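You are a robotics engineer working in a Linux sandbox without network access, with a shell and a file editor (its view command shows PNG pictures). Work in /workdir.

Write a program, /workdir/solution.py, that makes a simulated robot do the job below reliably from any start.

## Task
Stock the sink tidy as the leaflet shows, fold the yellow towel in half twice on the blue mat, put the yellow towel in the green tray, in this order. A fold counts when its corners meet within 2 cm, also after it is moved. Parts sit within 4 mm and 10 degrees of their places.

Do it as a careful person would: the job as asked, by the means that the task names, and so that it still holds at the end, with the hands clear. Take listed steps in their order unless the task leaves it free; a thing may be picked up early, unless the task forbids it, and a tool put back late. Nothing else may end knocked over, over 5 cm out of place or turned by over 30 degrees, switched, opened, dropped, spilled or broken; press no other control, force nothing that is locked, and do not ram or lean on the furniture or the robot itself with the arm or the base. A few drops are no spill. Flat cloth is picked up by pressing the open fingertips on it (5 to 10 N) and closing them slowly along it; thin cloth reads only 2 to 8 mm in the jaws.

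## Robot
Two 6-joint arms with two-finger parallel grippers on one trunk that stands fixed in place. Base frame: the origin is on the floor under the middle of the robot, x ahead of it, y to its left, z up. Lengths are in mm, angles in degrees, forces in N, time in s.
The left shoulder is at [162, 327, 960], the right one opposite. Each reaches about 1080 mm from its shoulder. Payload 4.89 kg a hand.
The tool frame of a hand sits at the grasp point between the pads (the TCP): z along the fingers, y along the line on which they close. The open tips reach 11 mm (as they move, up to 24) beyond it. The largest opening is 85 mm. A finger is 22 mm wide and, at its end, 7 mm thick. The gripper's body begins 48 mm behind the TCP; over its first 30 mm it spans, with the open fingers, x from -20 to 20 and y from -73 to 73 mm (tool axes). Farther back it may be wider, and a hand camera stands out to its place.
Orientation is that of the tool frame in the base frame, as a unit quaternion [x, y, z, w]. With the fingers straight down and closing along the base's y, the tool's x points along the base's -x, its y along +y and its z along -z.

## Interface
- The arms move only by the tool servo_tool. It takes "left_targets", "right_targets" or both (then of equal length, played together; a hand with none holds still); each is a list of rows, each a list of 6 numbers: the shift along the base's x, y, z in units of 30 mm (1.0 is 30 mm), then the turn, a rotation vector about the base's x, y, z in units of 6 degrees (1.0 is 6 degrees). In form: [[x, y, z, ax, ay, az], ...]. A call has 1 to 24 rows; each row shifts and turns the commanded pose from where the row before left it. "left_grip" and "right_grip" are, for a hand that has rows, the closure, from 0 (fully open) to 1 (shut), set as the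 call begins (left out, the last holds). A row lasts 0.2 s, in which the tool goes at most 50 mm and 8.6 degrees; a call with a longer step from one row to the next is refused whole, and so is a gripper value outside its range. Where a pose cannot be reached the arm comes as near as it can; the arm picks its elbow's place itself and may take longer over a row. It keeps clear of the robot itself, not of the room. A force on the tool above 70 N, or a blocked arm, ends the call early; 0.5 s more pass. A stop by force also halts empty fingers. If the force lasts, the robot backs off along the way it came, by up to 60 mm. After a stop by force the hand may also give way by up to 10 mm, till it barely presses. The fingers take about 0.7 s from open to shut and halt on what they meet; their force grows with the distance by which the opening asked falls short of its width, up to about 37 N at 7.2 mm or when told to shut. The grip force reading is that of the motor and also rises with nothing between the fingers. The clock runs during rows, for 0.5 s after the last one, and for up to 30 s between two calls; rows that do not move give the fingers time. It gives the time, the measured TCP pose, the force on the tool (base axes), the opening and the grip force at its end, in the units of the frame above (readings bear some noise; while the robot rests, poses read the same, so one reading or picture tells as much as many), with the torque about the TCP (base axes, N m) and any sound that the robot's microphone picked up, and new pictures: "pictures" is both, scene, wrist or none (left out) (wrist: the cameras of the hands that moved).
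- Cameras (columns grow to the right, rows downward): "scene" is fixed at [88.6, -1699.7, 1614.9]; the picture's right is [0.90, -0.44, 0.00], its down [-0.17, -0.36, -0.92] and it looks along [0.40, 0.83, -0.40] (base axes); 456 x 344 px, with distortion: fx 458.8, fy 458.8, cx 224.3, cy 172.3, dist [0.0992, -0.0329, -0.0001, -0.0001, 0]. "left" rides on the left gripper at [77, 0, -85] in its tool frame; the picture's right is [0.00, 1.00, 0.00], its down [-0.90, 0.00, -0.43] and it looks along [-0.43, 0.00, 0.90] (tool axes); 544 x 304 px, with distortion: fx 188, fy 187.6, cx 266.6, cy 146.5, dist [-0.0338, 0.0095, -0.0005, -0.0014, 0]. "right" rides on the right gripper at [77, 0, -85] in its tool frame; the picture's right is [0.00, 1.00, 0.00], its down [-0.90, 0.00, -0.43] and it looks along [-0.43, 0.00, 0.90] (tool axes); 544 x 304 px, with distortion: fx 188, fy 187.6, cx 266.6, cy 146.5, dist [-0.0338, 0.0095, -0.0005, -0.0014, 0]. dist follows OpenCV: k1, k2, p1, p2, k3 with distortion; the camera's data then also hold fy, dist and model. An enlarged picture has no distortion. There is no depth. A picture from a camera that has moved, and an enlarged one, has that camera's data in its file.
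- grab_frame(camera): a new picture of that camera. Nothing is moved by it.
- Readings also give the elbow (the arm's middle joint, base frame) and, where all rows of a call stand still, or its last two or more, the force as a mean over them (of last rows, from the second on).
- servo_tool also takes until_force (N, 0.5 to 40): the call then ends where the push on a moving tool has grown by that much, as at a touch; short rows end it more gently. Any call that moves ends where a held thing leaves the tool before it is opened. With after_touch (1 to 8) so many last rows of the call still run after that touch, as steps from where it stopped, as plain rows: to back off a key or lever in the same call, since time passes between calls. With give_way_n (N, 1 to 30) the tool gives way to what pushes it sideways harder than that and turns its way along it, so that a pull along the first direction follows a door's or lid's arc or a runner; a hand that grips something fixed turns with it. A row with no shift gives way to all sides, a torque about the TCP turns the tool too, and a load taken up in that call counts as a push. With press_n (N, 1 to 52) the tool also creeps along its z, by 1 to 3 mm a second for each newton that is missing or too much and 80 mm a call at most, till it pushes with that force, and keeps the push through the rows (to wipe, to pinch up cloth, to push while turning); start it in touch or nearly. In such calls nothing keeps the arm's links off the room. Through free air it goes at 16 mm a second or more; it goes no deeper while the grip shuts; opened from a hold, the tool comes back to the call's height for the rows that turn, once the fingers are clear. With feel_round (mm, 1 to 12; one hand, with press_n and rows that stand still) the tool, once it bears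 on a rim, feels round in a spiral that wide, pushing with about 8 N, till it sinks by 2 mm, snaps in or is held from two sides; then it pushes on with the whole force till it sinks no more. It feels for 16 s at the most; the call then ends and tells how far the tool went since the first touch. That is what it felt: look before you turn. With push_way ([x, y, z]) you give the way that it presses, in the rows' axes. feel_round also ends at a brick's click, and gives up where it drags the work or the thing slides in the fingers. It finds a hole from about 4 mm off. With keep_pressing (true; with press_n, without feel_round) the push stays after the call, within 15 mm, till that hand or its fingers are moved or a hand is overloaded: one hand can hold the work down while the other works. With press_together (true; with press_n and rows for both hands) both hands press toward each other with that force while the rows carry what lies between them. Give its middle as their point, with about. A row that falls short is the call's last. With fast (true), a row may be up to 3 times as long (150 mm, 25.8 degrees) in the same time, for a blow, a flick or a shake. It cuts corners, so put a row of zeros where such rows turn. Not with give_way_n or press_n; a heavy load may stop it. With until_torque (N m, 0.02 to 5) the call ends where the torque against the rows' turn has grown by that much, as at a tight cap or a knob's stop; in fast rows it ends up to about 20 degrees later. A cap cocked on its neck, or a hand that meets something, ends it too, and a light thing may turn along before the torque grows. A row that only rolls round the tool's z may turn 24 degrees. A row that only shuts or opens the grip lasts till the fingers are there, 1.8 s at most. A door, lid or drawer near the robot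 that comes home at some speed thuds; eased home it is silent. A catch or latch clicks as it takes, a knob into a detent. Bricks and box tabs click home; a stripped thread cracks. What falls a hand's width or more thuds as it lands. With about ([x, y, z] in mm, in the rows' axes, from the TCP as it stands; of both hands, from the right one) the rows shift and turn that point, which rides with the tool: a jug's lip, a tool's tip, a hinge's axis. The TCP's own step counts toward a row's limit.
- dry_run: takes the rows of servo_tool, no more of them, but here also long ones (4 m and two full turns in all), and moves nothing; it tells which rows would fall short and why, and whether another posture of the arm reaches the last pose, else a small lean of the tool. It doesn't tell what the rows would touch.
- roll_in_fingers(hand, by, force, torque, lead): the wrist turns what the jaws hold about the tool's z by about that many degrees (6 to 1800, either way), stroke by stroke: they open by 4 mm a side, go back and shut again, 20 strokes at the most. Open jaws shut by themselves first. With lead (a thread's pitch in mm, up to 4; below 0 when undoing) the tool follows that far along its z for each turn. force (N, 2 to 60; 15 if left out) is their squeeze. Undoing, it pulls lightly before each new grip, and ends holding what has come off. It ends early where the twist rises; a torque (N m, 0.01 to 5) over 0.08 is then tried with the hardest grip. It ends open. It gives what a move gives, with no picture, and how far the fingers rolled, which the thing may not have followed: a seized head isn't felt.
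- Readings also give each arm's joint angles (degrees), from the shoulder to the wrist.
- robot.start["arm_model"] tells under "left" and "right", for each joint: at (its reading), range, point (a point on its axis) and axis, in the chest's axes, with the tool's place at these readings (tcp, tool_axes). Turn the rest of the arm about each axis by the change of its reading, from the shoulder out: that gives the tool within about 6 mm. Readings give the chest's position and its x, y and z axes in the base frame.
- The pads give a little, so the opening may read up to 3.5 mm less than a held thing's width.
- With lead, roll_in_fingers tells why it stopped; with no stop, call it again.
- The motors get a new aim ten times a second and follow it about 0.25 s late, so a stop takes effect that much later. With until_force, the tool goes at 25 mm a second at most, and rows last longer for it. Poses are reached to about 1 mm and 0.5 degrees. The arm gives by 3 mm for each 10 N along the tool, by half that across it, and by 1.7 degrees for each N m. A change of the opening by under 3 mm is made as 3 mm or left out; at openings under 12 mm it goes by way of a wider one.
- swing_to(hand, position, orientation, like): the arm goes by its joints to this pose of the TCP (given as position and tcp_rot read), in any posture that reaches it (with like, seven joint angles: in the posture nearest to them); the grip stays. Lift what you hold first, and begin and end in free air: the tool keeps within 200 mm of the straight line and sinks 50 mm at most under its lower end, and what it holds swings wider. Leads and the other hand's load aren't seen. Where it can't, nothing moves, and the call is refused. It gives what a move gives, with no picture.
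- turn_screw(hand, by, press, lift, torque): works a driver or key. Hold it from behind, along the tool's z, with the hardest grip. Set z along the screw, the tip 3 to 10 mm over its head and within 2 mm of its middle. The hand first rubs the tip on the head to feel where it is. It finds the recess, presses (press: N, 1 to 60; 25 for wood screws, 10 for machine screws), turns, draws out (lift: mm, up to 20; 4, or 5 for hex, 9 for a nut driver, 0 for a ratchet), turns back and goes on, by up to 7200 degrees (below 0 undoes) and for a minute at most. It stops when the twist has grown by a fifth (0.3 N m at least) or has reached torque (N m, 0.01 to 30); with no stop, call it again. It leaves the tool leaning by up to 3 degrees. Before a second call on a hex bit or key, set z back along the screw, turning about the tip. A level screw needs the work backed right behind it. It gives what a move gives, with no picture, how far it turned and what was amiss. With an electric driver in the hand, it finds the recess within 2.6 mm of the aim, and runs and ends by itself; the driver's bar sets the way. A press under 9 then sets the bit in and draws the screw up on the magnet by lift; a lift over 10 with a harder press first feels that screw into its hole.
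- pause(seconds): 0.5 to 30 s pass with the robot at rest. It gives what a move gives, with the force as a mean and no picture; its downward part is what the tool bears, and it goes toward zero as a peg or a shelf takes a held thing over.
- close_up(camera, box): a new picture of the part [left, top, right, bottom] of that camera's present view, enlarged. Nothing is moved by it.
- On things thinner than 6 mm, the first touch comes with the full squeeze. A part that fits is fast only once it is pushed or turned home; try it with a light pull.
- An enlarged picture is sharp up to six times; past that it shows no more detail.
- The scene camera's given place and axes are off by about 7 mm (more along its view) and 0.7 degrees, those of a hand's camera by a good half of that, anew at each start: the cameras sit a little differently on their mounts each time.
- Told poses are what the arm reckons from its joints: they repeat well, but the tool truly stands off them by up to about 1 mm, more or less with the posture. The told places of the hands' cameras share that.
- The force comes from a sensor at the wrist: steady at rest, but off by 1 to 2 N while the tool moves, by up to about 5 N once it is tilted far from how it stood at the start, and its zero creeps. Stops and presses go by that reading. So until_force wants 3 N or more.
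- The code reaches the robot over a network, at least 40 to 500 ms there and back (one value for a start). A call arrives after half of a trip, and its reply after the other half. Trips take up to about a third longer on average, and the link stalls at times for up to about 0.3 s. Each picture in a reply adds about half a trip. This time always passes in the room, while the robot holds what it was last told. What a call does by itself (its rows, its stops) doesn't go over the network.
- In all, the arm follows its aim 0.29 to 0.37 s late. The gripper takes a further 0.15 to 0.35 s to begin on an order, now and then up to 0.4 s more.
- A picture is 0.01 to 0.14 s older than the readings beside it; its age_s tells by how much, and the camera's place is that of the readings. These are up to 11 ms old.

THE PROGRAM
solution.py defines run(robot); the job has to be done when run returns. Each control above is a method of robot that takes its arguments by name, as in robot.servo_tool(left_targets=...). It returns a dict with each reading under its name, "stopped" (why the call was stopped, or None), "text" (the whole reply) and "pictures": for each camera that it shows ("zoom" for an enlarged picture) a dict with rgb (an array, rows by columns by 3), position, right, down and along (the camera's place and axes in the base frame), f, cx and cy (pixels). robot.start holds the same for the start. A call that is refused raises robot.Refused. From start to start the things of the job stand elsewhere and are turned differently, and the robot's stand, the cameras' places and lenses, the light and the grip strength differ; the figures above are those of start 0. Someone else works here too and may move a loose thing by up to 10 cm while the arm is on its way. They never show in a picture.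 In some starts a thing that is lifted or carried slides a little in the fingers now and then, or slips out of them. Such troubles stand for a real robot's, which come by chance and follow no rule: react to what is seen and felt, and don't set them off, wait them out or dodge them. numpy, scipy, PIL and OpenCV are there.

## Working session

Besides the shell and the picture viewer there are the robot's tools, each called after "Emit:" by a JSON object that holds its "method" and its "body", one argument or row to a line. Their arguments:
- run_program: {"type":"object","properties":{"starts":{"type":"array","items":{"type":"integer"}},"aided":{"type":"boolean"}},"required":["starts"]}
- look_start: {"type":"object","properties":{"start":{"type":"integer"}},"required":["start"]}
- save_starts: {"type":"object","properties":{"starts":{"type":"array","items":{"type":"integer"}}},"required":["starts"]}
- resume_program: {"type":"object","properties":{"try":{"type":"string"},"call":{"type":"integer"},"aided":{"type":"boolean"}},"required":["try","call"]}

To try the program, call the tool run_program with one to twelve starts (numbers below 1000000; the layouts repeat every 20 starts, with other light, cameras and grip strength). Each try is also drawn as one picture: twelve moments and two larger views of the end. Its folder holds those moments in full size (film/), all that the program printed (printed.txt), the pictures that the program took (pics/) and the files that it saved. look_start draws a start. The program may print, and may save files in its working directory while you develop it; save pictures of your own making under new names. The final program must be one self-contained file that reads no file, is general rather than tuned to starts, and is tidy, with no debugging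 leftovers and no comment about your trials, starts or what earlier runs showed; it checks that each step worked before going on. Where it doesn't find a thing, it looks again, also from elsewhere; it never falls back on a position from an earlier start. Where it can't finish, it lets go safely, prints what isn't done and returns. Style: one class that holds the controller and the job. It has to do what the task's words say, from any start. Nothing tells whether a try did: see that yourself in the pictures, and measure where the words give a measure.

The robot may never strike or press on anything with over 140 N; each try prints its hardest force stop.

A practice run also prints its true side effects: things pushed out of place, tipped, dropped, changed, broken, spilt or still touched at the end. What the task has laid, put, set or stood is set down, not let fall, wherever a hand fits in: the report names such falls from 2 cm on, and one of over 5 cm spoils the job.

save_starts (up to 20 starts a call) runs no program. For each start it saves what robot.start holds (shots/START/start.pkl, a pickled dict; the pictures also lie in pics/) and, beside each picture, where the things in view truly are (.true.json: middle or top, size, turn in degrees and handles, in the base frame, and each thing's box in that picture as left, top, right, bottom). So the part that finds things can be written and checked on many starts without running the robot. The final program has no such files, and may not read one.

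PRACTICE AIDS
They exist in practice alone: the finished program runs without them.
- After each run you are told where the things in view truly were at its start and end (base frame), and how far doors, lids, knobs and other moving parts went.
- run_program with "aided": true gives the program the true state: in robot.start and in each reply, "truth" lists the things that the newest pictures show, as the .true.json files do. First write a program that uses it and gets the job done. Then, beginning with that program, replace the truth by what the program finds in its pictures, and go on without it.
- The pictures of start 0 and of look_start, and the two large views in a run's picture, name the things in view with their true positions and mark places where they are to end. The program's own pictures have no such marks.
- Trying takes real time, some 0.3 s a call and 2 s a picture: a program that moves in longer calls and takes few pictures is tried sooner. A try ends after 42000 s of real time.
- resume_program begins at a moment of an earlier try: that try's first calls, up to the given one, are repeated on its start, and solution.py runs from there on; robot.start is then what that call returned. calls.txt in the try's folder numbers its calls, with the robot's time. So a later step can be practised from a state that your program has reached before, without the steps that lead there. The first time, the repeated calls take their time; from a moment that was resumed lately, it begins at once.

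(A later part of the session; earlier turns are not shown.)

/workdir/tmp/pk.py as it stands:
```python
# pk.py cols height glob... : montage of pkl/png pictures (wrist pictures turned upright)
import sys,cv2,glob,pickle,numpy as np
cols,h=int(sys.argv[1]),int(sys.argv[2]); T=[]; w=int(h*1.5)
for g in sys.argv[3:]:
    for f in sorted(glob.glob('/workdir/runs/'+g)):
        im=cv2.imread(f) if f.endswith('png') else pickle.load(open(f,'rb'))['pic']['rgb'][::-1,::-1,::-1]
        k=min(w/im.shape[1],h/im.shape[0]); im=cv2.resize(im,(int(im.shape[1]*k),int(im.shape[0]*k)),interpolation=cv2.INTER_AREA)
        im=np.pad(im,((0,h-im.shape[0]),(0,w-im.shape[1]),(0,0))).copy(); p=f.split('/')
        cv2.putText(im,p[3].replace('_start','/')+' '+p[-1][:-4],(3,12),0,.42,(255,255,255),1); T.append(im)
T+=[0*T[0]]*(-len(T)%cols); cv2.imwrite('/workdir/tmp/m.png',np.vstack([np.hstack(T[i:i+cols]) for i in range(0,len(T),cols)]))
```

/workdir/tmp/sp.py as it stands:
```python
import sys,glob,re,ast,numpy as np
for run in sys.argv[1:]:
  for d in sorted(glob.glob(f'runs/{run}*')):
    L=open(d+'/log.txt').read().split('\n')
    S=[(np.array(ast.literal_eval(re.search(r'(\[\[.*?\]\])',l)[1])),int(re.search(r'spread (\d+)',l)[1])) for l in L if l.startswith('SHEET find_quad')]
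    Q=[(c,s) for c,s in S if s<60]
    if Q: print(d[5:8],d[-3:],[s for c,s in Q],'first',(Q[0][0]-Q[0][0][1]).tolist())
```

Emit:
{"method": "run_program", "body": {
  "starts": [512,513,514,515,516,517,518,519,522,523,527,529],
  "aided": true
}}

```text
start 512: the program ran to its end; ended at 429 s after 233 calls; force stops 0; side effects: none; picture: runs/083_start512/film.png
truly, at the start (base frame, mm): white sink tidy middle [805.0, 156.0, 762.0], turned -85.0 degrees; small dish soap bottle middle [923.0, 258.0, 808.0], turned -85.0 degrees; wooden palm brush middle [845.0, 252.0, 775.0], turned 95.0 degrees; black sink stopper middle [772.0, 245.0, 760.0], turned 95.0 degrees; blue scouring block middle [710.0, 240.0, 765.0], turned -85.0 degrees; pink soap bar middle [655.0, 235.0, 764.0], turned -85.0 degrees; yellow towel middle [837.0, -127.0, 760.0], its own corners [[784.0, -55.0, 743.0], [948.0, -44.0, 742.0], [913.0, -133.0, 767.0], [742.0, -211.0, 741.0]], 25% lying open; linen tray top [903.0, -398.0, 744.0], turned -106.0 degrees; small brown tray middle [799.0, 205.0, 746.0], turned -85.0 degrees
truly, at the end (base frame, mm): white sink tidy middle [805.0, 156.0, 762.0], turned -85.0 degrees; small dish soap bottle middle [915.0, 165.0, 815.0], turned -85.0 degrees; wooden palm brush middle [851.0, 159.0, 782.0], turned 96.0 degrees; black sink stopper middle [794.0, 155.0, 767.0], turned 95.0 degrees; blue scouring block middle [740.0, 150.0, 772.0], turned -85.0 degrees; pink soap bar middle [689.0, 146.0, 771.0], turned -85.0 degrees; yellow towel middle [908.0, -413.0, 748.0], its own corners [[794.0, -443.0, 756.0], [794.0, -456.0, 745.0], [793.0, -454.0, 748.0], [794.0, -447.0, 757.0]], 27% lying open; blue mat top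 [860.0, -115.0, 740.0], turned -90.0 degrees; linen tray top [903.0, -398.0, 744.0], turned -106.0 degrees
Trying again: dropped soap 22.
  true [-6, 21] 0 765.0 up [-5, 20]
  true [-30, 94] 0 744.0 up [-31, 93]

start 513: the program ran to its end; ended at 515 s after 281 calls; force stops 0; side effects: none; picture: runs/083_start513/film.png
truly, at the start (base frame, mm): white sink tidy middle [800.0, 115.0, 762.0], turned -92.0 degrees; small dish soap bottle middle [931.0, 202.0, 808.0], turned -92.0 degrees; wooden palm brush middle [853.0, 205.0, 775.0], turned 88.0 degrees; black sink stopper middle [779.0, 208.0, 760.0], turned 88.0 degrees; blue scouring block middle [717.0, 210.0, 765.0], turned -92.0 degrees; pink soap bar middle [662.0, 212.0, 764.0], turned -92.0 degrees; yellow towel middle [837.0, -178.0, 760.0], its own corners [[784.0, -105.0, 743.0], [948.0, -95.0, 742.0], [913.0, -183.0, 767.0], [741.0, -262.0, 741.0]], 25% lying open; linen tray top [801.0, -421.0, 744.0], turned -111.0 degrees; green tray middle [801.0, -421.0, 754.0], turned -111.0 degrees; small brown tray middle [801.0, 165.0, 746.0], turned -92.0 degrees
truly, at the end (base frame, mm): white sink tidy middle [801.0, 113.0, 762.0], turned -93.0 degrees; small dish soap bottle middle [911.0, 107.0, 815.0], turned -89.0 degrees; wooden palm brush middle [846.0, 111.0, 782.0], turned 153.0 degrees; black sink stopper middle [789.0, 113.0, 767.0], turned 88.0 degrees; blue scouring block middle [736.0, 115.0, 772.0], turned -93.0 degrees; pink soap bar middle [684.0, 118.0, 771.0], turned -93.0 degrees; yellow towel middle [806.0, -434.0, 748.0], its own corners [[689.0, -454.0, 752.0], [691.0, -472.0, 745.0], [688.0, -468.0, 750.0], [691.0, -464.0, 757.0]], 27%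 lying open; blue mat top [860.0, -165.0, 740.0], turned -90.0 degrees; linen tray top [801.0, -421.0, 744.0], turned -111.0 degrees
truly, parts that move: brown pizza box left lid wing turns from 90 (shut) to 0 (open) degrees: 0 at the start, 0 to 0 on the way, 0 at the end; brown pizza box lid flap turns from 90 (shut) to 0 (open) degrees: 0 at the start, 0 to 0 on the way, 0 at the end; brown pizza box lid turns from 90 (shut) to 0 (open) degrees: 0 at the start, 0 to 0 on the way, 0 at the end; brown pizza box left back ear turns from 90 (shut) to 0 (open) degrees: 0 at the start, 0 to 0 on the way, 0 at the end; brown pizza box back wall turns from 90 (shut) to 0 (open) degrees: -0 at the start, -0 to -0 on the way, -0 at the end; brown pizza box left side turns from 90 (shut) to 0 (open) degrees: 0 at the start, 0 to 0 on the way, 0 at the end; brown pizza box left front ear turns from 90 (shut) to 0 (open) degrees: 0 at the start, 0 to 0 on the way, 0 at the end; brown pizza box front wall turns from 90 (shut) to 0 (open) degrees: -0 at the start, -0 to -0 on the way, -0 at the end
Trying again: the brush slipped out of the fingers.
  true [5, 37] 78 737.0 lying [7, 42]
Trying again: dropped block 19.
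  true [-6, 20] 0 765.0 up [-4, 18]
  true [-27, 94] 0 744.0 up [-26, 94]
Trying again: the block is no longer where it was.
  true [37, 70] 0 744.0 up [37, 59]

start 514: the program ran to its end; ended at 492 s after 230 calls; force stops 0; side effects: none; picture: runs/083_start514/film.png
truly, at the start (base frame, mm): white sink tidy middle [871.0, 230.0, 762.0], turned -77.0 degrees; small dish soap bottle middle [974.0, 349.0, 808.0], turned -77.0 degrees; wooden palm brush middle [898.0, 331.0, 775.0], turned 103.0 degrees; black sink stopper middle [826.0, 314.0, 760.0], turned 103.0 degrees; blue scouring block middle [765.0, 299.0, 765.0], turned -77.0 degrees; pink soap bar middle [712.0, 287.0, 764.0], turned -77.0 degrees; yellow towel middle [837.0, -78.0, 760.0], its own corners [[784.0, -5.0, 743.0], [948.0, 5.0, 742.0], [913.0, -83.0, 767.0], [741.0, -162.0, 741.0]], 25% lying open; linen tray top [859.0, -405.0, 744.0], turned -85.0 degrees; green tray middle [859.0, -405.0, 754.0], turned -85.0 degrees; small brown tray middle [859.0, 278.0, 746.0], turned -77.0 degrees
truly, at the end (base frame, mm): white sink tidy middle [871.0, 230.0, 762.0], turned -77.0 degrees; small dish soap bottle middle [978.0, 254.0, 815.0], turned -77.0 degrees; wooden palm brush middle [916.0, 240.0, 782.0], turned 104.0 degrees; black sink stopper middle [858.0, 227.0, 767.0], turned 104.0 degrees; blue scouring block middle [809.0, 214.0, 772.0], turned -77.0 degrees; pink soap bar middle [758.0, 203.0, 771.0], turned -77.0 degrees; yellow towel middle [869.0, -415.0, 748.0], its own corners [[773.0, -485.0, 755.0], [778.0, -493.0, 745.0], [776.0, -492.0, 747.0], [775.0, -489.0, 755.0]], 27% lying open; blue mat top [860.0, -65.0, 740.0], turned -90.0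 degrees; linen tray top [859.0, -405.0, 744.0], turned -85.0 degrees
Trying again: dropped brush 17.
  true [1, 18] 0 765.0 up [9, 16]
  true [2, 93] 0 744.0 up [3, 92]

start 515: the program ran to its end; ended at 665 s after 317 calls; force stops 0; side effects: none; picture: runs/083_start515/film.png
truly, at the start (base frame, mm): white sink tidy middle [804.0, 208.0, 762.0], turned -97.0 degrees; small dish soap bottle middle [941.0, 284.0, 808.0], turned -97.0 degrees; wooden palm brush middle [864.0, 294.0, 775.0], turned 83.0 degrees; black sink stopper middle [790.0, 303.0, 760.0], turned 83.0 degrees; blue scouring block middle [729.0, 310.0, 765.0], turned -97.0 degrees; pink soap bar middle [674.0, 317.0, 764.0], turned -97.0 degrees; yellow towel middle [837.0, -77.0, 760.0], its own corners [[784.0, -5.0, 743.0], [948.0, 5.0, 742.0], [917.0, -87.0, 762.0], [742.0, -161.0, 741.0]], 25% lying open; linen tray top [882.0, -304.0, 744.0], turned -114.0 degrees
truly, at the end (base frame, mm): white sink tidy middle [804.0, 208.0, 762.0], turned -97.0 degrees; small dish soap bottle middle [913.0, 195.0, 815.0], turned -97.0 degrees; wooden palm brush middle [850.0, 203.0, 782.0], turned 84.0 degrees; black sink stopper middle [792.0, 210.0, 767.0], turned 84.0 degrees; blue scouring block middle [740.0, 216.0, 772.0], turned -97.0 degrees; pink soap bar middle [690.0, 222.0, 771.0], turned -97.0 degrees; yellow towel middle [891.0, -321.0, 748.0], its own corners [[772.0, -333.0, 755.0], [772.0, -336.0, 745.0], [772.0, -336.0, 747.0], [772.0, -340.0, 756.0]], 27% lying open; blue mat top [860.0, -65.0, 740.0], turned -90.0 degrees; linen tray top [882.0, -304.0, 744.0], turned -114.0 degrees
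truly, parts that move: brown pizza box left lid wing turns from 90 (shut) to 0 (open) degrees: 0 at the start, 0 to 0 on the way, 0 at the end; brown pizza box lid flap turns from 90 (shut) to 0 (open) degrees: 0 at the start, 0 to 0 on the way, 0 at the end; brown pizza box lid turns from 90 (shut) to 0 (open) degrees: 0 at the start, 0 to 0 on the way, 0 at the end; brown pizza box right lid wing turns from 90 (shut) to 0 (open) degrees: 0 at the start, 0 to 0 on the way, 0 at the end
Trying again: dropped block 22.
  true [-9, 22] 0 765.0 up [-5, 19]
  true [-34, 94] 0 744.0 up [-33, 92]
Trying again: the block is no longer where it was.
  true [53, 87] 0 744.0 up [56, 85]

start 516: the program ran to its end; ended at 414 s after 226 calls; force stops 0; side effects: none; picture: runs/083_start516/film.png
truly, at the start (base frame, mm): white sink tidy middle [842.0, 25.0, 762.0], turned -79.0 degrees; small dish soap bottle middle [950.0, 138.0, 808.0], turned -79.0 degrees; wooden palm brush middle [873.0, 124.0, 775.0], turned 101.0 degrees; black sink stopper middle [801.0, 110.0, 760.0], turned 101.0 degrees; blue scouring block middle [740.0, 99.0, 765.0], turned -79.0 degrees; pink soap bar middle [686.0, 89.0, 764.0], turned -79.0 degrees; yellow towel middle [837.0, -277.0, 760.0], its own corners [[784.0, -205.0, 743.0], [948.0, -194.0, 742.0], [913.0, -283.0, 767.0], [742.0, -361.0, 741.0]], 25% lying open; linen tray top [815.0, -530.0, 744.0], turned -87.0 degrees; green tray middle [815.0, -530.0, 754.0], turned -87.0 degrees; small brown tray middle [832.0, 74.0, 746.0], turned -79.0 degrees
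truly, at the end (base frame, mm): white sink tidy middle [842.0, 25.0, 762.0], turned -79.0 degrees; small dish soap bottle middle [950.0, 45.0, 815.0], turned -79.0 degrees; wooden palm brush middle [888.0, 33.0, 782.0], turned 101.0 degrees; black sink stopper middle [831.0, 22.0, 767.0], turned 101.0 degrees; blue scouring block middle [780.0, 13.0, 772.0], turned -80.0 degrees; pink soap bar middle [729.0, 4.0, 771.0], turned -79.0 degrees; yellow towel middle [827.0, -536.0, 748.0], its own corners [[728.0, -604.0, 754.0], [728.0, -601.0, 745.0], [727.0, -602.0, 747.0], [728.0, -609.0, 755.0]], 26% lying open; blue mat top [860.0, -265.0, 740.0], turned -90.0 degrees; linen tray top [815.0, -530.0, 744.0], turned -87.0 degrees
truly, parts that move: brown pizza box left lid wing turns from 90 (shut) to 0 (open) degrees: 0 at the start, 0 to 0 on the way, 0 at the end; brown pizza box lid turns from 90 (shut) to 0 (open) degrees: 0 at the start, 0 to 0 on the way, 0 at the end; brown pizza box right lid wing turns from 90 (shut) to 0 (open) degrees: 0 at the start, 0 to 0 on the way, 0 at the end
Trying again: dropped block 8.
  true [-2, 8] 0 765.0 up [0, 6]
  true [-24, 92] 0 744.0 up [-24, 91]

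start 517: the program ran to its end; ended at 423 s after 231 calls; force stops 0; side effects: none; picture: runs/083_start517/film.png
truly, at the start (base frame, mm): white sink tidy middle [820.0, 161.0, 762.0], turned -84.0 degrees; small dish soap bottle middle [937.0, 265.0, 808.0], turned -84.0 degrees; wooden palm brush middle [860.0, 258.0, 775.0], turned 96.0 degrees; black sink stopper middle [786.0, 251.0, 760.0], turned 96.0 degrees; blue scouring block middle [724.0, 244.0, 765.0], turned -84.0 degrees; pink soap bar middle [669.0, 239.0, 764.0], turned -84.0 degrees; yellow towel middle [837.0, -128.0, 760.0], its own corners [[784.0, -55.0, 743.0], [948.0, -45.0, 742.0], [913.0, -133.0, 767.0], [741.0, -212.0, 741.0]], 25% lying open; linen tray top [872.0, -385.0, 744.0], turned -85.0 degrees; small brown tray middle [814.0, 211.0, 746.0], turned -84.0 degrees; green tray middle [872.0, -385.0, 754.0], turned -85.0 degrees
truly, at the end (base frame, mm): white sink tidy middle [821.0, 161.0, 762.0], turned -84.0 degrees; small dish soap bottle middle [929.0, 173.0, 815.0], turned -84.0 degrees; wooden palm brush middle [867.0, 166.0, 782.0], turned 96.0 degrees; black sink stopper middle [809.0, 161.0, 767.0], turned 98.0 degrees; blue scouring block middle [756.0, 154.0, 772.0], turned -85.0 degrees; pink soap bar middle [706.0, 149.0, 771.0], turned -84.0 degrees; yellow towel middle [888.0, -392.0, 748.0], its own corners [[797.0, -471.0, 754.0], [800.0, -473.0, 745.0], [798.0, -472.0, 747.0], [802.0, -475.0, 755.0]], 27% lying open; blue mat top [860.0, -115.0, 740.0], turned -90.0 degrees; linen tray top [872.0, -385.0, 744.0], turned -85.0 degrees
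truly, parts that move: brown pizza box left lid wing turns from 90 (shut) to 0 (open) degrees: 0 at the start, 0 to 0 on the way, 0 at the end; brown pizza box lid flap turns from 90 (shut) to 0 (open) degrees: 0 at the start, 0 to 0 on the way, 0 at the end; brown pizza box lid turns from 90 (shut) to 0 (open) degrees: 0 at the start, 0 to 0 on the way, 0 at the end; brown pizza box right lid wing turns from 90 (shut) to 0 (open) degrees: 0 at the start, 0 to 0 on the way, 0 at the end
Trying again: the stopper is no longer where it was.
  true [69, 70] 0 744.0 up [68, 71]
Trying again: dropped block 12.
  true [11, 0] 51 751.0 lying [-4, -1]
  true [-31, 91] 0 744.0 up [-30, 93]

start 518: the program ran to its end; ended at 418 s after 231 calls; force stops 0; side effects: none; picture: runs/083_start518/film.png
truly, at the start (base frame, mm): white sink tidy middle [431.0, -6.0, 762.0], turned 3.0 degrees; small dish soap bottle middle [332.0, 116.0, 808.0], turned 3.0 degrees; wooden palm brush middle [336.0, 38.0, 775.0], turned -177.0 degrees; black sink stopper middle [340.0, -36.0, 760.0], turned -177.0 degrees; blue scouring block middle [343.0, -97.0, 765.0], turned 3.0 degrees; pink soap bar middle [346.0, -152.0, 764.0], turned 3.0 degrees; yellow towel middle [728.0, -13.0, 760.0], its own corners [[655.0, -66.0, 743.0], [645.0, 98.0, 742.0], [733.0, 63.0, 767.0], [812.0, -109.0, 741.0]], 25% lying open; linen tray top [1025.0, 1.0, 744.0], turned -13.0 degrees; sink tidy leaflet middle [453.0, 357.0, 873.0], turned -3.0 degrees; small brown tray middle [381.0, -9.0, 746.0], turned 3.0 degrees
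truly, at the end (base frame, mm): white sink tidy middle [431.0, -6.0, 762.0], turned 3.0 degrees; small dish soap bottle middle [426.0, 104.0, 815.0], turned 3.0 degrees; wooden palm brush middle [429.0, 41.0, 782.0], turned 178.0 degrees; black sink stopper middle [432.0, -18.0, 767.0], turned -177.0 degrees; blue scouring block middle [435.0, -70.0, 772.0], turned 2.0 degrees; pink soap bar middle [437.0, -120.0, 771.0], turned 3.0 degrees; yellow towel middle [1038.0, 9.0, 750.0], its own corners [[1064.0, -106.0, 754.0], [1070.0, -105.0, 745.0], [1068.0, -109.0, 747.0], [1070.0, -107.0, 755.0]], 26% lying open; blue mat top [715.0, 10.0, 740.0], turned 0.0 degrees; linen tray top [1025.0, 1.0, 744.0], turned -13.0 degrees; sink tidy leaflet middle [453.0, 357.0, 873.0], turned -3.0 degrees
Trying again: dropped brush 5.
  true [-1, -2] 16 751.0 up [6, -15]
  true [0, 95] 0 744.0 up [3, 92]
Trying again: the block slipped out of the fingers.
  true [-20, 71] 0 744.0 up [-20, 59]

start 519: the program ran to its end; ended at 543 s after 256 calls; force stops 0; side effects: none; picture: runs/083_start519/film.png
truly, at the start (base frame, mm): white sink tidy middle [811.0, 200.0, 762.0], turned -92.0 degrees; small dish soap bottle middle [941.0, 287.0, 808.0], turned -92.0 degrees; wooden palm brush middle [863.0, 290.0, 775.0], turned 88.0 degrees; black sink stopper middle [789.0, 293.0, 760.0], turned 88.0 degrees; blue scouring block middle [727.0, 295.0, 765.0], turned -92.0 degrees; pink soap bar middle [672.0, 297.0, 764.0], turned -92.0 degrees; yellow towel middle [837.0, -78.0, 760.0], its own corners [[784.0, -5.0, 743.0], [948.0, 5.0, 742.0], [913.0, -83.0, 767.0], [741.0, -162.0, 741.0]], 25% lying open; linen tray top [846.0, -406.0, 744.0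], turned -83.0 degrees; small brown tray middle [811.0, 250.0, 746.0], turned -92.0 degrees; green tray middle [846.0, -406.0, 754.0], turned -83.0 degrees
truly, at the end (base frame, mm): white sink tidy middle [811.0, 199.0, 762.0], turned -92.0 degrees; small dish soap bottle middle [921.0, 195.0, 815.0], turned -29.0 degrees; wooden palm brush middle [857.0, 196.0, 782.0], turned 90.0 degrees; black sink stopper middle [799.0, 199.0, 767.0], turned 93.0 degrees; blue scouring block middle [746.0, 201.0, 772.0], turned -92.0 degrees; pink soap bar middle [695.0, 203.0, 771.0], turned -92.0 degrees; yellow towel middle [860.0, -416.0, 748.0], its own corners [[770.0, -492.0, 753.0], [773.0, -500.0, 745.0], [772.0, -499.0, 746.0], [774.0, -499.0, 755.0]], 26% lying open; blue mat top [860.0, -65.0, 740.0], turned -90.0 degrees; linen tray top [846.0, -406.0, 744.0], turned -83.0 degrees
truly, parts that move: brown pizza box left lid wing turns from 90 (shut) to 0 (open) degrees: 0 at the start, 0 to 0 on the way, 0 at the end; brown pizza box lid flap turns from 90 (shut) to 0 (open) degrees: 0 at the start, 0 to 0 on the way, 0 at the end; brown pizza box lid turns from 90 (shut) to 0 (open) degrees: 0 at the start, 0 to 0 on the way, 0 at the end; brown pizza box back wall turns from 90 (shut) to 0 (open) degrees: -0 at the start, -0 to -0 on the way, -0 at the end; brown pizza box right lid wing turns from 90 (shut) to 0 (open) degrees: 0 at the start, 0 to 0 on the way, 0 at the end; brown pizza box left side turns from 90 (shut) to 0 (open) degrees: 0 at the start, 0 to 0 on the way, 0 at the end; brown pizza box left back ear turns from 90 (shut) to 0 (open) degrees: 0 at the start, 0 to 0 on the way, 0 at the end; brown pizza box left front ear turns from 90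 (shut) to 0 (open) degrees: 0 at the start, 0 to 0 on the way, 0 at the end
Trying again: the bottle slipped out of the fingers.
  true [43, 53] 87 736.0 lying [41, 50]
Trying again: dropped brush 18.
  true [3, 21] 0 765.0 up [14, 15]
  true [7, 95] 0 744.0 up [5, 92]

start 522: the program ran to its end; ended at 447 s after 230 calls; force stops 0; side effects: none; picture: runs/083_start522/film.png
truly, at the start (base frame, mm): white sink tidy middle [844.0, 131.0, 762.0], turned -101.0 degrees; small dish soap bottle middle [987.0, 197.0, 808.0], turned -101.0 degrees; wooden palm brush middle [910.0, 212.0, 775.0], turned 79.0 degrees; black sink stopper middle [837.0, 226.0, 760.0], turned 79.0 degrees; blue scouring block middle [776.0, 237.0, 765.0], turned -101.0 degrees; pink soap bar middle [722.0, 248.0, 764.0], turned -101.0 degrees; yellow towel middle [837.0, -178.0, 760.0], its own corners [[784.0, -105.0, 743.0], [948.0, -95.0, 742.0], [913.0, -183.0, 767.0], [741.0, -262.0, 741.0]], 25% lying open; linen tray top [798.0, -419.0, 744.0], turned -96.0 degrees; small brown tray middle [853.0, 180.0, 746.0], turned -101.0 degrees; green tray middle [798.0, -419.0, 754.0], turned -96.0 degrees
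truly, at the end (base frame, mm): white sink tidy middle [842.0, 202.0, 762.0], turned -85.0 degrees; small dish soap bottle middle [950.0, 212.0, 815.0], turned -84.0 degrees; wooden palm brush middle [885.0, 186.0, 777.0], turned 166.0 degrees; black sink stopper middle [834.0, 256.0, 760.0], turned 66.0 degrees; blue scouring block middle [770.0, 259.0, 765.0], turned -98.0 degrees; pink soap bar middle [723.0, 253.0, 764.0], turned -100.0 degrees; yellow towel middle [804.0, -434.0, 748.0], its own corners [[695.0, -481.0, 754.0], [699.0, -496.0, 745.0], [698.0, -495.0, 748.0], [700.0, -486.0, 756.0]], 26% lying open; blue mat top [860.0, -165.0, 740.0], turned -90.0 degrees; linen tray top [798.0, -419.0, 744.0], turned -96.0 degrees
Trying again: dropped brush 12.
  true [0, -22] 54 751.0 lying [-3, 5]
  true [3, -20] 89 750.0 lying [7, -19]
Trying again: the brush was not gripped.
  true [4, -21] 89 747.0 lying [8, -19]
Trying again: the brush was not gripped.
  true [5, -20] 89 747.0 up [2, -1]
Trying again: the brush was not gripped.
  true [4, -20] 89 747.0 up [-4, 0]
  true [3, -21] 89 746.0 up [-3, 0]
Trying again: the brush was not gripped.
  true [4, -20] 89 746.0 up [-4, 0]
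FAIL RuntimeError('the brush is not in the tidy')

start 523: the program ran to its end; ended at 418 s after 221 calls; force stops 0; side effects: none; picture: runs/083_start523/film.png
truly, at the start (base frame, mm): white sink tidy middle [442.0, -69.0, 762.0], turned 0.0 degrees; small dish soap bottle middle [350.0, 58.0, 808.0], turned 0.0 degrees; wooden palm brush middle [350.0, -20.0, 775.0], turned 180.0 degrees; black sink stopper middle [350.0, -94.0, 760.0], turned 180.0 degrees; blue scouring block middle [350.0, -156.0, 765.0], turned 0.0 degrees; pink soap bar middle [350.0, -211.0, 764.0], turned 0.0 degrees; yellow towel middle [728.0, -13.0, 760.0], its own corners [[655.0, -66.0, 743.0], [645.0, 98.0, 742.0], [733.0, 63.0, 767.0], [812.0, -109.0, 741.0]], 25% lying open; linen tray top [1021.0, 18.0, 744.0], turned 26.0 degrees; sink tidy leaflet middle [452.0, 335.0, 873.0], turned 8.0 degrees; small brown tray middle [392.0, -70.0, 746.0], turned 0.0 degrees
truly, at the end (base frame, mm): white sink tidy middle [442.0, -69.0, 762.0], turned 0.0 degrees; small dish soap bottle middle [441.0, 40.0, 815.0], turned 0.0 degrees; wooden palm brush middle [442.0, -23.0, 782.0], turned 178.0 degrees; black sink stopper middle [442.0, -81.0, 767.0], turned -179.0 degrees; blue scouring block middle [443.0, -135.0, 772.0], turned 0.0 degrees; pink soap bar middle [443.0, -184.0, 771.0], turned 0.0 degrees; yellow towel middle [1040.0, 16.0, 748.0], its own corners [[1129.0, -53.0, 753.0], [1138.0, -62.0, 745.0], [1138.0, -62.0, 747.0], [1136.0, -51.0, 754.0]], 27% lying open; blue mat top [715.0, 10.0, 740.0], turned 0.0 degrees; linen tray top [1021.0, 18.0, 744.0], turned 26.0 degrees; sink tidy leaflet middle [452.0, 335.0, 873.0], turned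 8.0 degrees
Trying again: dropped brush 21.
  true [-1, 20] 0 765.0 up [13, 19]
  true [4, 92] 0 744.0 up [4, 93]

start 527: the program ran to its end; ended at 680 s after 297 calls; force stops 0; side effects: none; picture: runs/083_start527/film.png
truly, at the start (base frame, mm): white sink tidy middle [795.0, 109.0, 762.0], turned -93.0 degrees; small dish soap bottle middle [927.0, 195.0, 808.0], turned -93.0 degrees; wooden palm brush middle [849.0, 199.0, 775.0], turned 87.0 degrees; black sink stopper middle [775.0, 203.0, 760.0], turned 87.0 degrees; blue scouring block middle [713.0, 206.0, 765.0], turned -93.0 degrees; pink soap bar middle [658.0, 209.0, 764.0], turned -93.0 degrees; yellow towel middle [837.0, -177.0, 760.0], its own corners [[784.0, -105.0, 743.0], [948.0, -94.0, 742.0], [913.0, -183.0, 767.0], [742.0, -261.0, 741.0]], 25% lying open; linen tray top [922.0, -434.0, 744.0], turned -69.0 degrees; small brown tray middle [797.0, 159.0, 746.0], turned -93.0 degrees
truly, at the end (base frame, mm): white sink tidy middle [796.0, 108.0, 762.0], turned -93.0 degrees; small dish soap bottle middle [905.0, 103.0, 815.0], turned -90.0 degrees; wooden palm brush middle [841.0, 106.0, 782.0], turned 88.0 degrees; black sink stopper middle [783.0, 108.0, 767.0], turned 88.0 degrees; blue scouring block middle [730.0, 109.0, 772.0], turned -93.0 degrees; pink soap bar middle [680.0, 113.0, 771.0], turned -92.0 degrees; yellow towel middle [937.0, -437.0, 748.0], its own corners [[871.0, -534.0, 754.0], [875.0, -541.0, 745.0], [873.0, -540.0, 748.0], [874.0, -541.0, 755.0]], 27% lying open; blue mat top [860.0, -165.0, 740.0], turned -90.0 degrees; linen tray top [922.0, -434.0, 744.0], turned -69.0 degrees
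Trying again: dropped soap 5.
  true [9, -2] 46 752.0 lying [9, 3]
Trying again: the soap was not gripped.
  true [9, 3] 49 752.0 lying [8, 1]
Trying again: the soap was not gripped.
  true [9, 1] 48 752.0 lying [11, 8]
Trying again: the soap was not gripped.
  true [10, 8] 54 753.0 lying [9, 16]
Trying again: the soap was not gripped.
  true [12, 16] 90 765.0 lying [14, 15]
  true [-14, 91] 90 744.0 lying [-13, 91]
Trying again: the soap was not gripped.
  true [62, 70] 90 744.0 lying [63, 70]

start 529: the program ran to its end; ended at 443 s after 221 calls; force stops 0; side effects: none; picture: runs/083_start529/film.png
truly, at the start (base frame, mm): white sink tidy middle [825.0, 176.0, 762.0], turned -85.0 degrees; small dish soap bottle middle [942.0, 280.0, 808.0], turned -85.0 degrees; wooden palm brush middle [865.0, 272.0, 775.0], turned 95.0 degrees; black sink stopper middle [791.0, 265.0, 760.0], turned 95.0 degrees; blue scouring block middle [729.0, 259.0, 765.0], turned -85.0 degrees; pink soap bar middle [674.0, 254.0, 764.0], turned -85.0 degrees; yellow towel middle [837.0, -128.0, 760.0], its own corners [[784.0, -55.0, 743.0], [948.0, -45.0, 742.0], [913.0, -133.0, 767.0], [741.0, -212.0, 741.0]], 25% lying open; linen tray top [814.0, -485.0, 744.0], turned -88.0 degrees; green tray middle [814.0, -485.0, 754.0], turned -88.0 degrees; small brown tray middle [819.0, 226.0, 746.0], turned -85.0 degrees
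truly, at the end (base frame, mm): white sink tidy middle [795.0, 250.0, 762.0], turned -65.0 degrees; small dish soap bottle middle [894.0, 297.0, 815.0], turned -65.0 degrees; wooden palm brush middle [840.0, 251.0, 777.0], turned 10.0 degrees; black sink stopper middle [774.0, 297.0, 760.0], turned 80.0 degrees; blue scouring block middle [714.0, 280.0, 765.0], turned -83.0 degrees; pink soap bar middle [669.0, 263.0, 764.0], turned -83.0 degrees; yellow towel middle [826.0, -495.0, 748.0], its own corners [[729.0, -561.0, 754.0], [736.0, -578.0, 745.0], [733.0, -575.0, 749.0], [729.0, -567.0, 755.0]], 26% lying open; blue mat top [860.0, -115.0, 740.0], turned -90.0 degrees; linen tray top [814.0, -485.0, 744.0], turned -88.0 degrees
truly, parts that move: brown pizza box lid flap turns from 90 (shut) to 0 (open) degrees: 0 at the start, 0 to 0 on the way, 0 at the end; brown pizza box left lid wing turns from 90 (shut) to 0 (open) degrees: 0 at the start, 0 to 0 on the way, 0 at the end; brown pizza box lid turns from 90 (shut) to 0 (open) degrees: 0 at the start, 0 to 0 on the way, 0 at the end; brown pizza box right lid wing turns from 90 (shut) to 0 (open) degrees: 0 at the start, 0 to 0 on the way, 0 at the end
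Trying again: dropped brush 14.
  true [8, -19] 55 748.0 lying [18, -25]
Trying again: the brush was not gripped.
  true [5, -18] 89 751.0 lying [7, -19]
Trying again: the brush was not gripped.
  true [8, -35] 139 735.0 lying [30, 1]
Trying again: the brush was not gripped.
  true [6, -20] 89 750.0 lying [7, -19]
Trying again: the brush was not gripped.
  true [6, -19] 89 749.0 lying [7, -19]
  true [-2, -19] 89 745.0 lying [1, -18]
Trying again: the brush was not gripped.
  true [-4, -19] 89 746.0 lying [-1, -18]
Trying again: the brush was not gripped.
FAIL RuntimeError('the brush is not in the tidy')
```

```bash
cd /workdir; python3 tmp/ce.py 083 | cut -c1-220; python3 tmp/sp.py 083 | cut -c1-200; grep -c "back_out" runs/083*/log.txt | tr '\n' ' '
```

```text
083 512 mat   -7    6    9   -5    2    9   -3   -1    4 (12) | held   -6    8    5   -5    4    5 | tray   -3   13   11   -2    9   12   -2    2    3 (17)
083 513 mat   -7    6    9   -4    1   10   -4   -1    2 (13) | held   -9   11    7   -6    3    7 | tray   -9   16    7   -3    7   12   -4    3    5 (19)
083 514 mat   -2   -3    9   -3   -4    8   -2   -2    2 (10) | held   -4    0    5   -3   -2    5 | tray   -4    8   10   -3    4   10   -2    1    2 (14)
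083 515 mat    0  -10   10    4  -14   10    0   -4    1 (17) | held   -3   -7    8    0  -13    8 | tray   -1    3   10    2   -4   11    0    0    2 (12)
083 516 mat    4  -15    7    2  -19    7    1   -5    1 (21) | held    1  -13    8   -1  -16   10 | tray   -0   -3    9   -0   -8   10   -1   -1    2 (13)
083 517 mat    0   -7   10    4  -10   10   -2   -1    2 (15) | held    1   -6    6    3  -10    6 | tray   -3    2    9    2   -2   10   -2    1    2 (10)
083 518 mat   -3   -6   10   -2   -9    9   -5   -4    2 (13) | held   -3   -1    7   -3   -6    8 | tray   -2    6    9   -2   -0   10   -4    1    2 (11)
083 519 mat   -1   -2   10    2   -4    9   -1   -2    2 (10) | held   -2    0    5    1   -3    4 | tray   -2    8    8    1    1   10   -1    1    1 (12)
083 522 mat   -5    7    8   -0    4    8   -1   -1    2 (12) | held   -7    9    5   -2    5    2 | tray   -5   15    9   -0   10   11   -1    1    3 (18)
083 523 mat    6   -9    9    7  -12    9   -2   -5    2 (16) | held    5   -6    1    7   -9    7 | tray   12    4    8   11   -3    9    0    0    2 (15)
083 527 mat   -3   -3   11   -3   -7   11   -2   -1    2 (13) | held   -5   -0    6   -5   -5    8 | tray   -1    8    9   -1    0   10   -2    2    3 (12)
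083 529 mat   -7    7   10   -4    6    9   -1   -2    3 (14) | held   -3   14   12   -2    8   13 | tray   -6   17    9   -7   11   10   -3    3    4 (20)
083 512 [12, 12, 17] first [[-7, 5, 9], [0, 0, 0], [-3, -1, 4], [-5, 2, 9]]
083 513 [13, 13, 19] first [[-8, 5, 9], [0, 0, 0], [-4, -2, 2], [-4, 0, 10]]
083 514 [10, 10, 10, 10, 14] first [[-2, -3, 9], [0, 0, 0], [-2, -2, 2], [-2, -4, 8]]
083 515 [17, 17, 18, 12] first [[2, -10, 10], [0, 0, 0], [1, -4, 1], [6, -13, 10]]
083 516 [21, 21, 21, 13] first [[8, -13, 7], [0, 0, 0], [2, -5, 1], [7, -18, 7]]
083 517 [15, 14, 16, 10] first [[2, -7, 10], [0, 0, 0], [-2, -2, 2], [6, -9, 10]]
083 518 [13, 13, 11] first [[-2, -6, 10], [0, 0, 0], [-4, -5, 2], [-1, -9, 9]]
083 519 [10, 11, 12] first [[-1, -2, 10], [0, 0, 0], [-1, -2, 2], [3, -4, 9]]
083 522 [12, 12, 18] first [[-6, 6, 8], [0, 0, 0], [-1, -1, 2], [-1, 4, 8]]
083 523 [17, 18, 15] first [[8, -8, 9], [0, 0, 0], [-1, -5, 2], [9, -10, 9]]
083 527 [13, 11, 12] first [[-2, -4, 11], [0, 0, 0], [-2, -2, 2], [-1, -7, 11]]
083 529 [14, 15, 20] first [[-8, 6, 10], [0, 0, 0], [-1, -2, 3], [-5, 5, 9]]
runs/083_start512/log.txt:0 runs/083_start513/log.txt:0 runs/083_start514/log.txt:0 runs/083_start515/log.txt:0 runs/083_start516/log.txt:0 runs/083_start517/log.txt:0 runs/083_start518/log.txt:0 runs/083_start519/log.txt:0 runs/083_start522/log.txt:0 runs/083_start523/log.txt:0 runs/083_start527/log.txt:0 runs/083_start529/log.txt:0 
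```

```bash
cd /workdir; python3 tmp/pk.py 4 230 '083_start522/01[4-9]*overview*.pkl' '083_start522/02[0-3]*overview*.pkl' '083_start529/01[4-9]*overview*.pkl' '083_start529/02[0-1]*overview*.pkl' '083_start527/0[2-3]*overview*.pkl'; grep -n "jaws\|take_down\|mv grip\|mv carry\|mv lower" runs/083_start522/log.txt | sed -n 8,30p | cut -c1-170
```

```text
46:  mv grip 46.6 {'l': [910, 212, 811, -11, 0, 0]} [('l', [28, 40])] ap 447 err [0.5] gap [67.2, 85.2] 
47:  mv grip 49.4 {'l': [910, 212, 763, -11, 0, 0]} [('l', [18, 45])] ap 447 err [0.3] gap [67.2, 85.2] 
48:  jaws 42 [(49.2, 22.0)]
50:  mv carry 55.3 {'l': [892, 134, 799, -11, 0, 0]} [('l', [18, 40])] ap 434 err [0.8] gap [49.2, 85.2] 
51:  jaws 67 [(66.8, 0.0)]
52:  jaws 67 [(66.8, 0.2)]
64:  mv grip 69.2 {'l': [891, 128, 841, -11, 0, 0]} [('l', [37, 32])] ap 432 err [1.0] gap [84.8, 85.2] 
66:  mv grip 72.9 {'l': [891, 128, 773, -11, 0, 0]} [('l', [9, 33])] ap 433 err [7.8] gap [85.2, 85.2] stopped in row 14 (left hand): the force
67:  mv grip 73.9 {'l': [892, 127, 784, -11, 0, 0]} [('l', [9, 40])] ap 434 err [1.0] gap [84.8, 85.2] 
68:  jaws 42 [(43.6, 4.6)]
70:  mv carry 80.8 {'l': [910, 212, 804, -11, 0, 0]} [('l', [13, 38])] ap 432 err [0.4] gap [42.0, 85.2] 
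71:  mv lower 82.8 {'l': [910, 212, 773, -11, 0, 0]} [('l', [28, 45])] ap 448 err [0.3] gap [42.0, 85.2] 
72:  mv lower 85.2 {'l': [910, 212, 749, -11, 0, 0]} [('l', [4, 49])] ap 448 err [0.7] gap [42.0, 85.2] 
73:  jaws 59 [(58.9, 0.1)]
86:  mv grip 99.0 {'l': [892, 133, 841, -11, 0, 0]} [('l', [33, 32])] ap 434 err [0.3] gap [84.8, 85.2] 
88:  mv grip 102.7 {'l': [892, 133, 773, -11, 0, 0]} [('l', [9, 34])] ap 434 err [5.8] gap [85.2, 85.2] stopped in row 14 (left hand): the force
89:  mv grip 103.7 {'l': [893, 132, 782, -11, 0, 0]} [('l', [9, 42])] ap 435 err [1.8] gap [84.8, 85.2] 
91:  jaws 42 [(44.8, 1.9)]
92:  jaws 67 [(66.8, 0.0)]
104:  mv grip 119.5 {'l': [892, 152, 841, -7, 0, 0]} [('l', [29, 38])] ap 437 err [0.7] gap [84.8, 85.2] 
106:  mv grip 123.2 {'l': [892, 152, 773, -7, 0, 0]} [('l', [13, 40])] ap 437 err [4.8] gap [84.8, 85.2] stopped in row 14 (left hand): the force
107:  mv grip 124.2 {'l': [893, 152, 781, -7, 0, 0]} [('l', [13, 48])] ap 439 err [0.9] gap [84.8, 85.2] 
109:  jaws 42 [(41.6, 0.0)]
```

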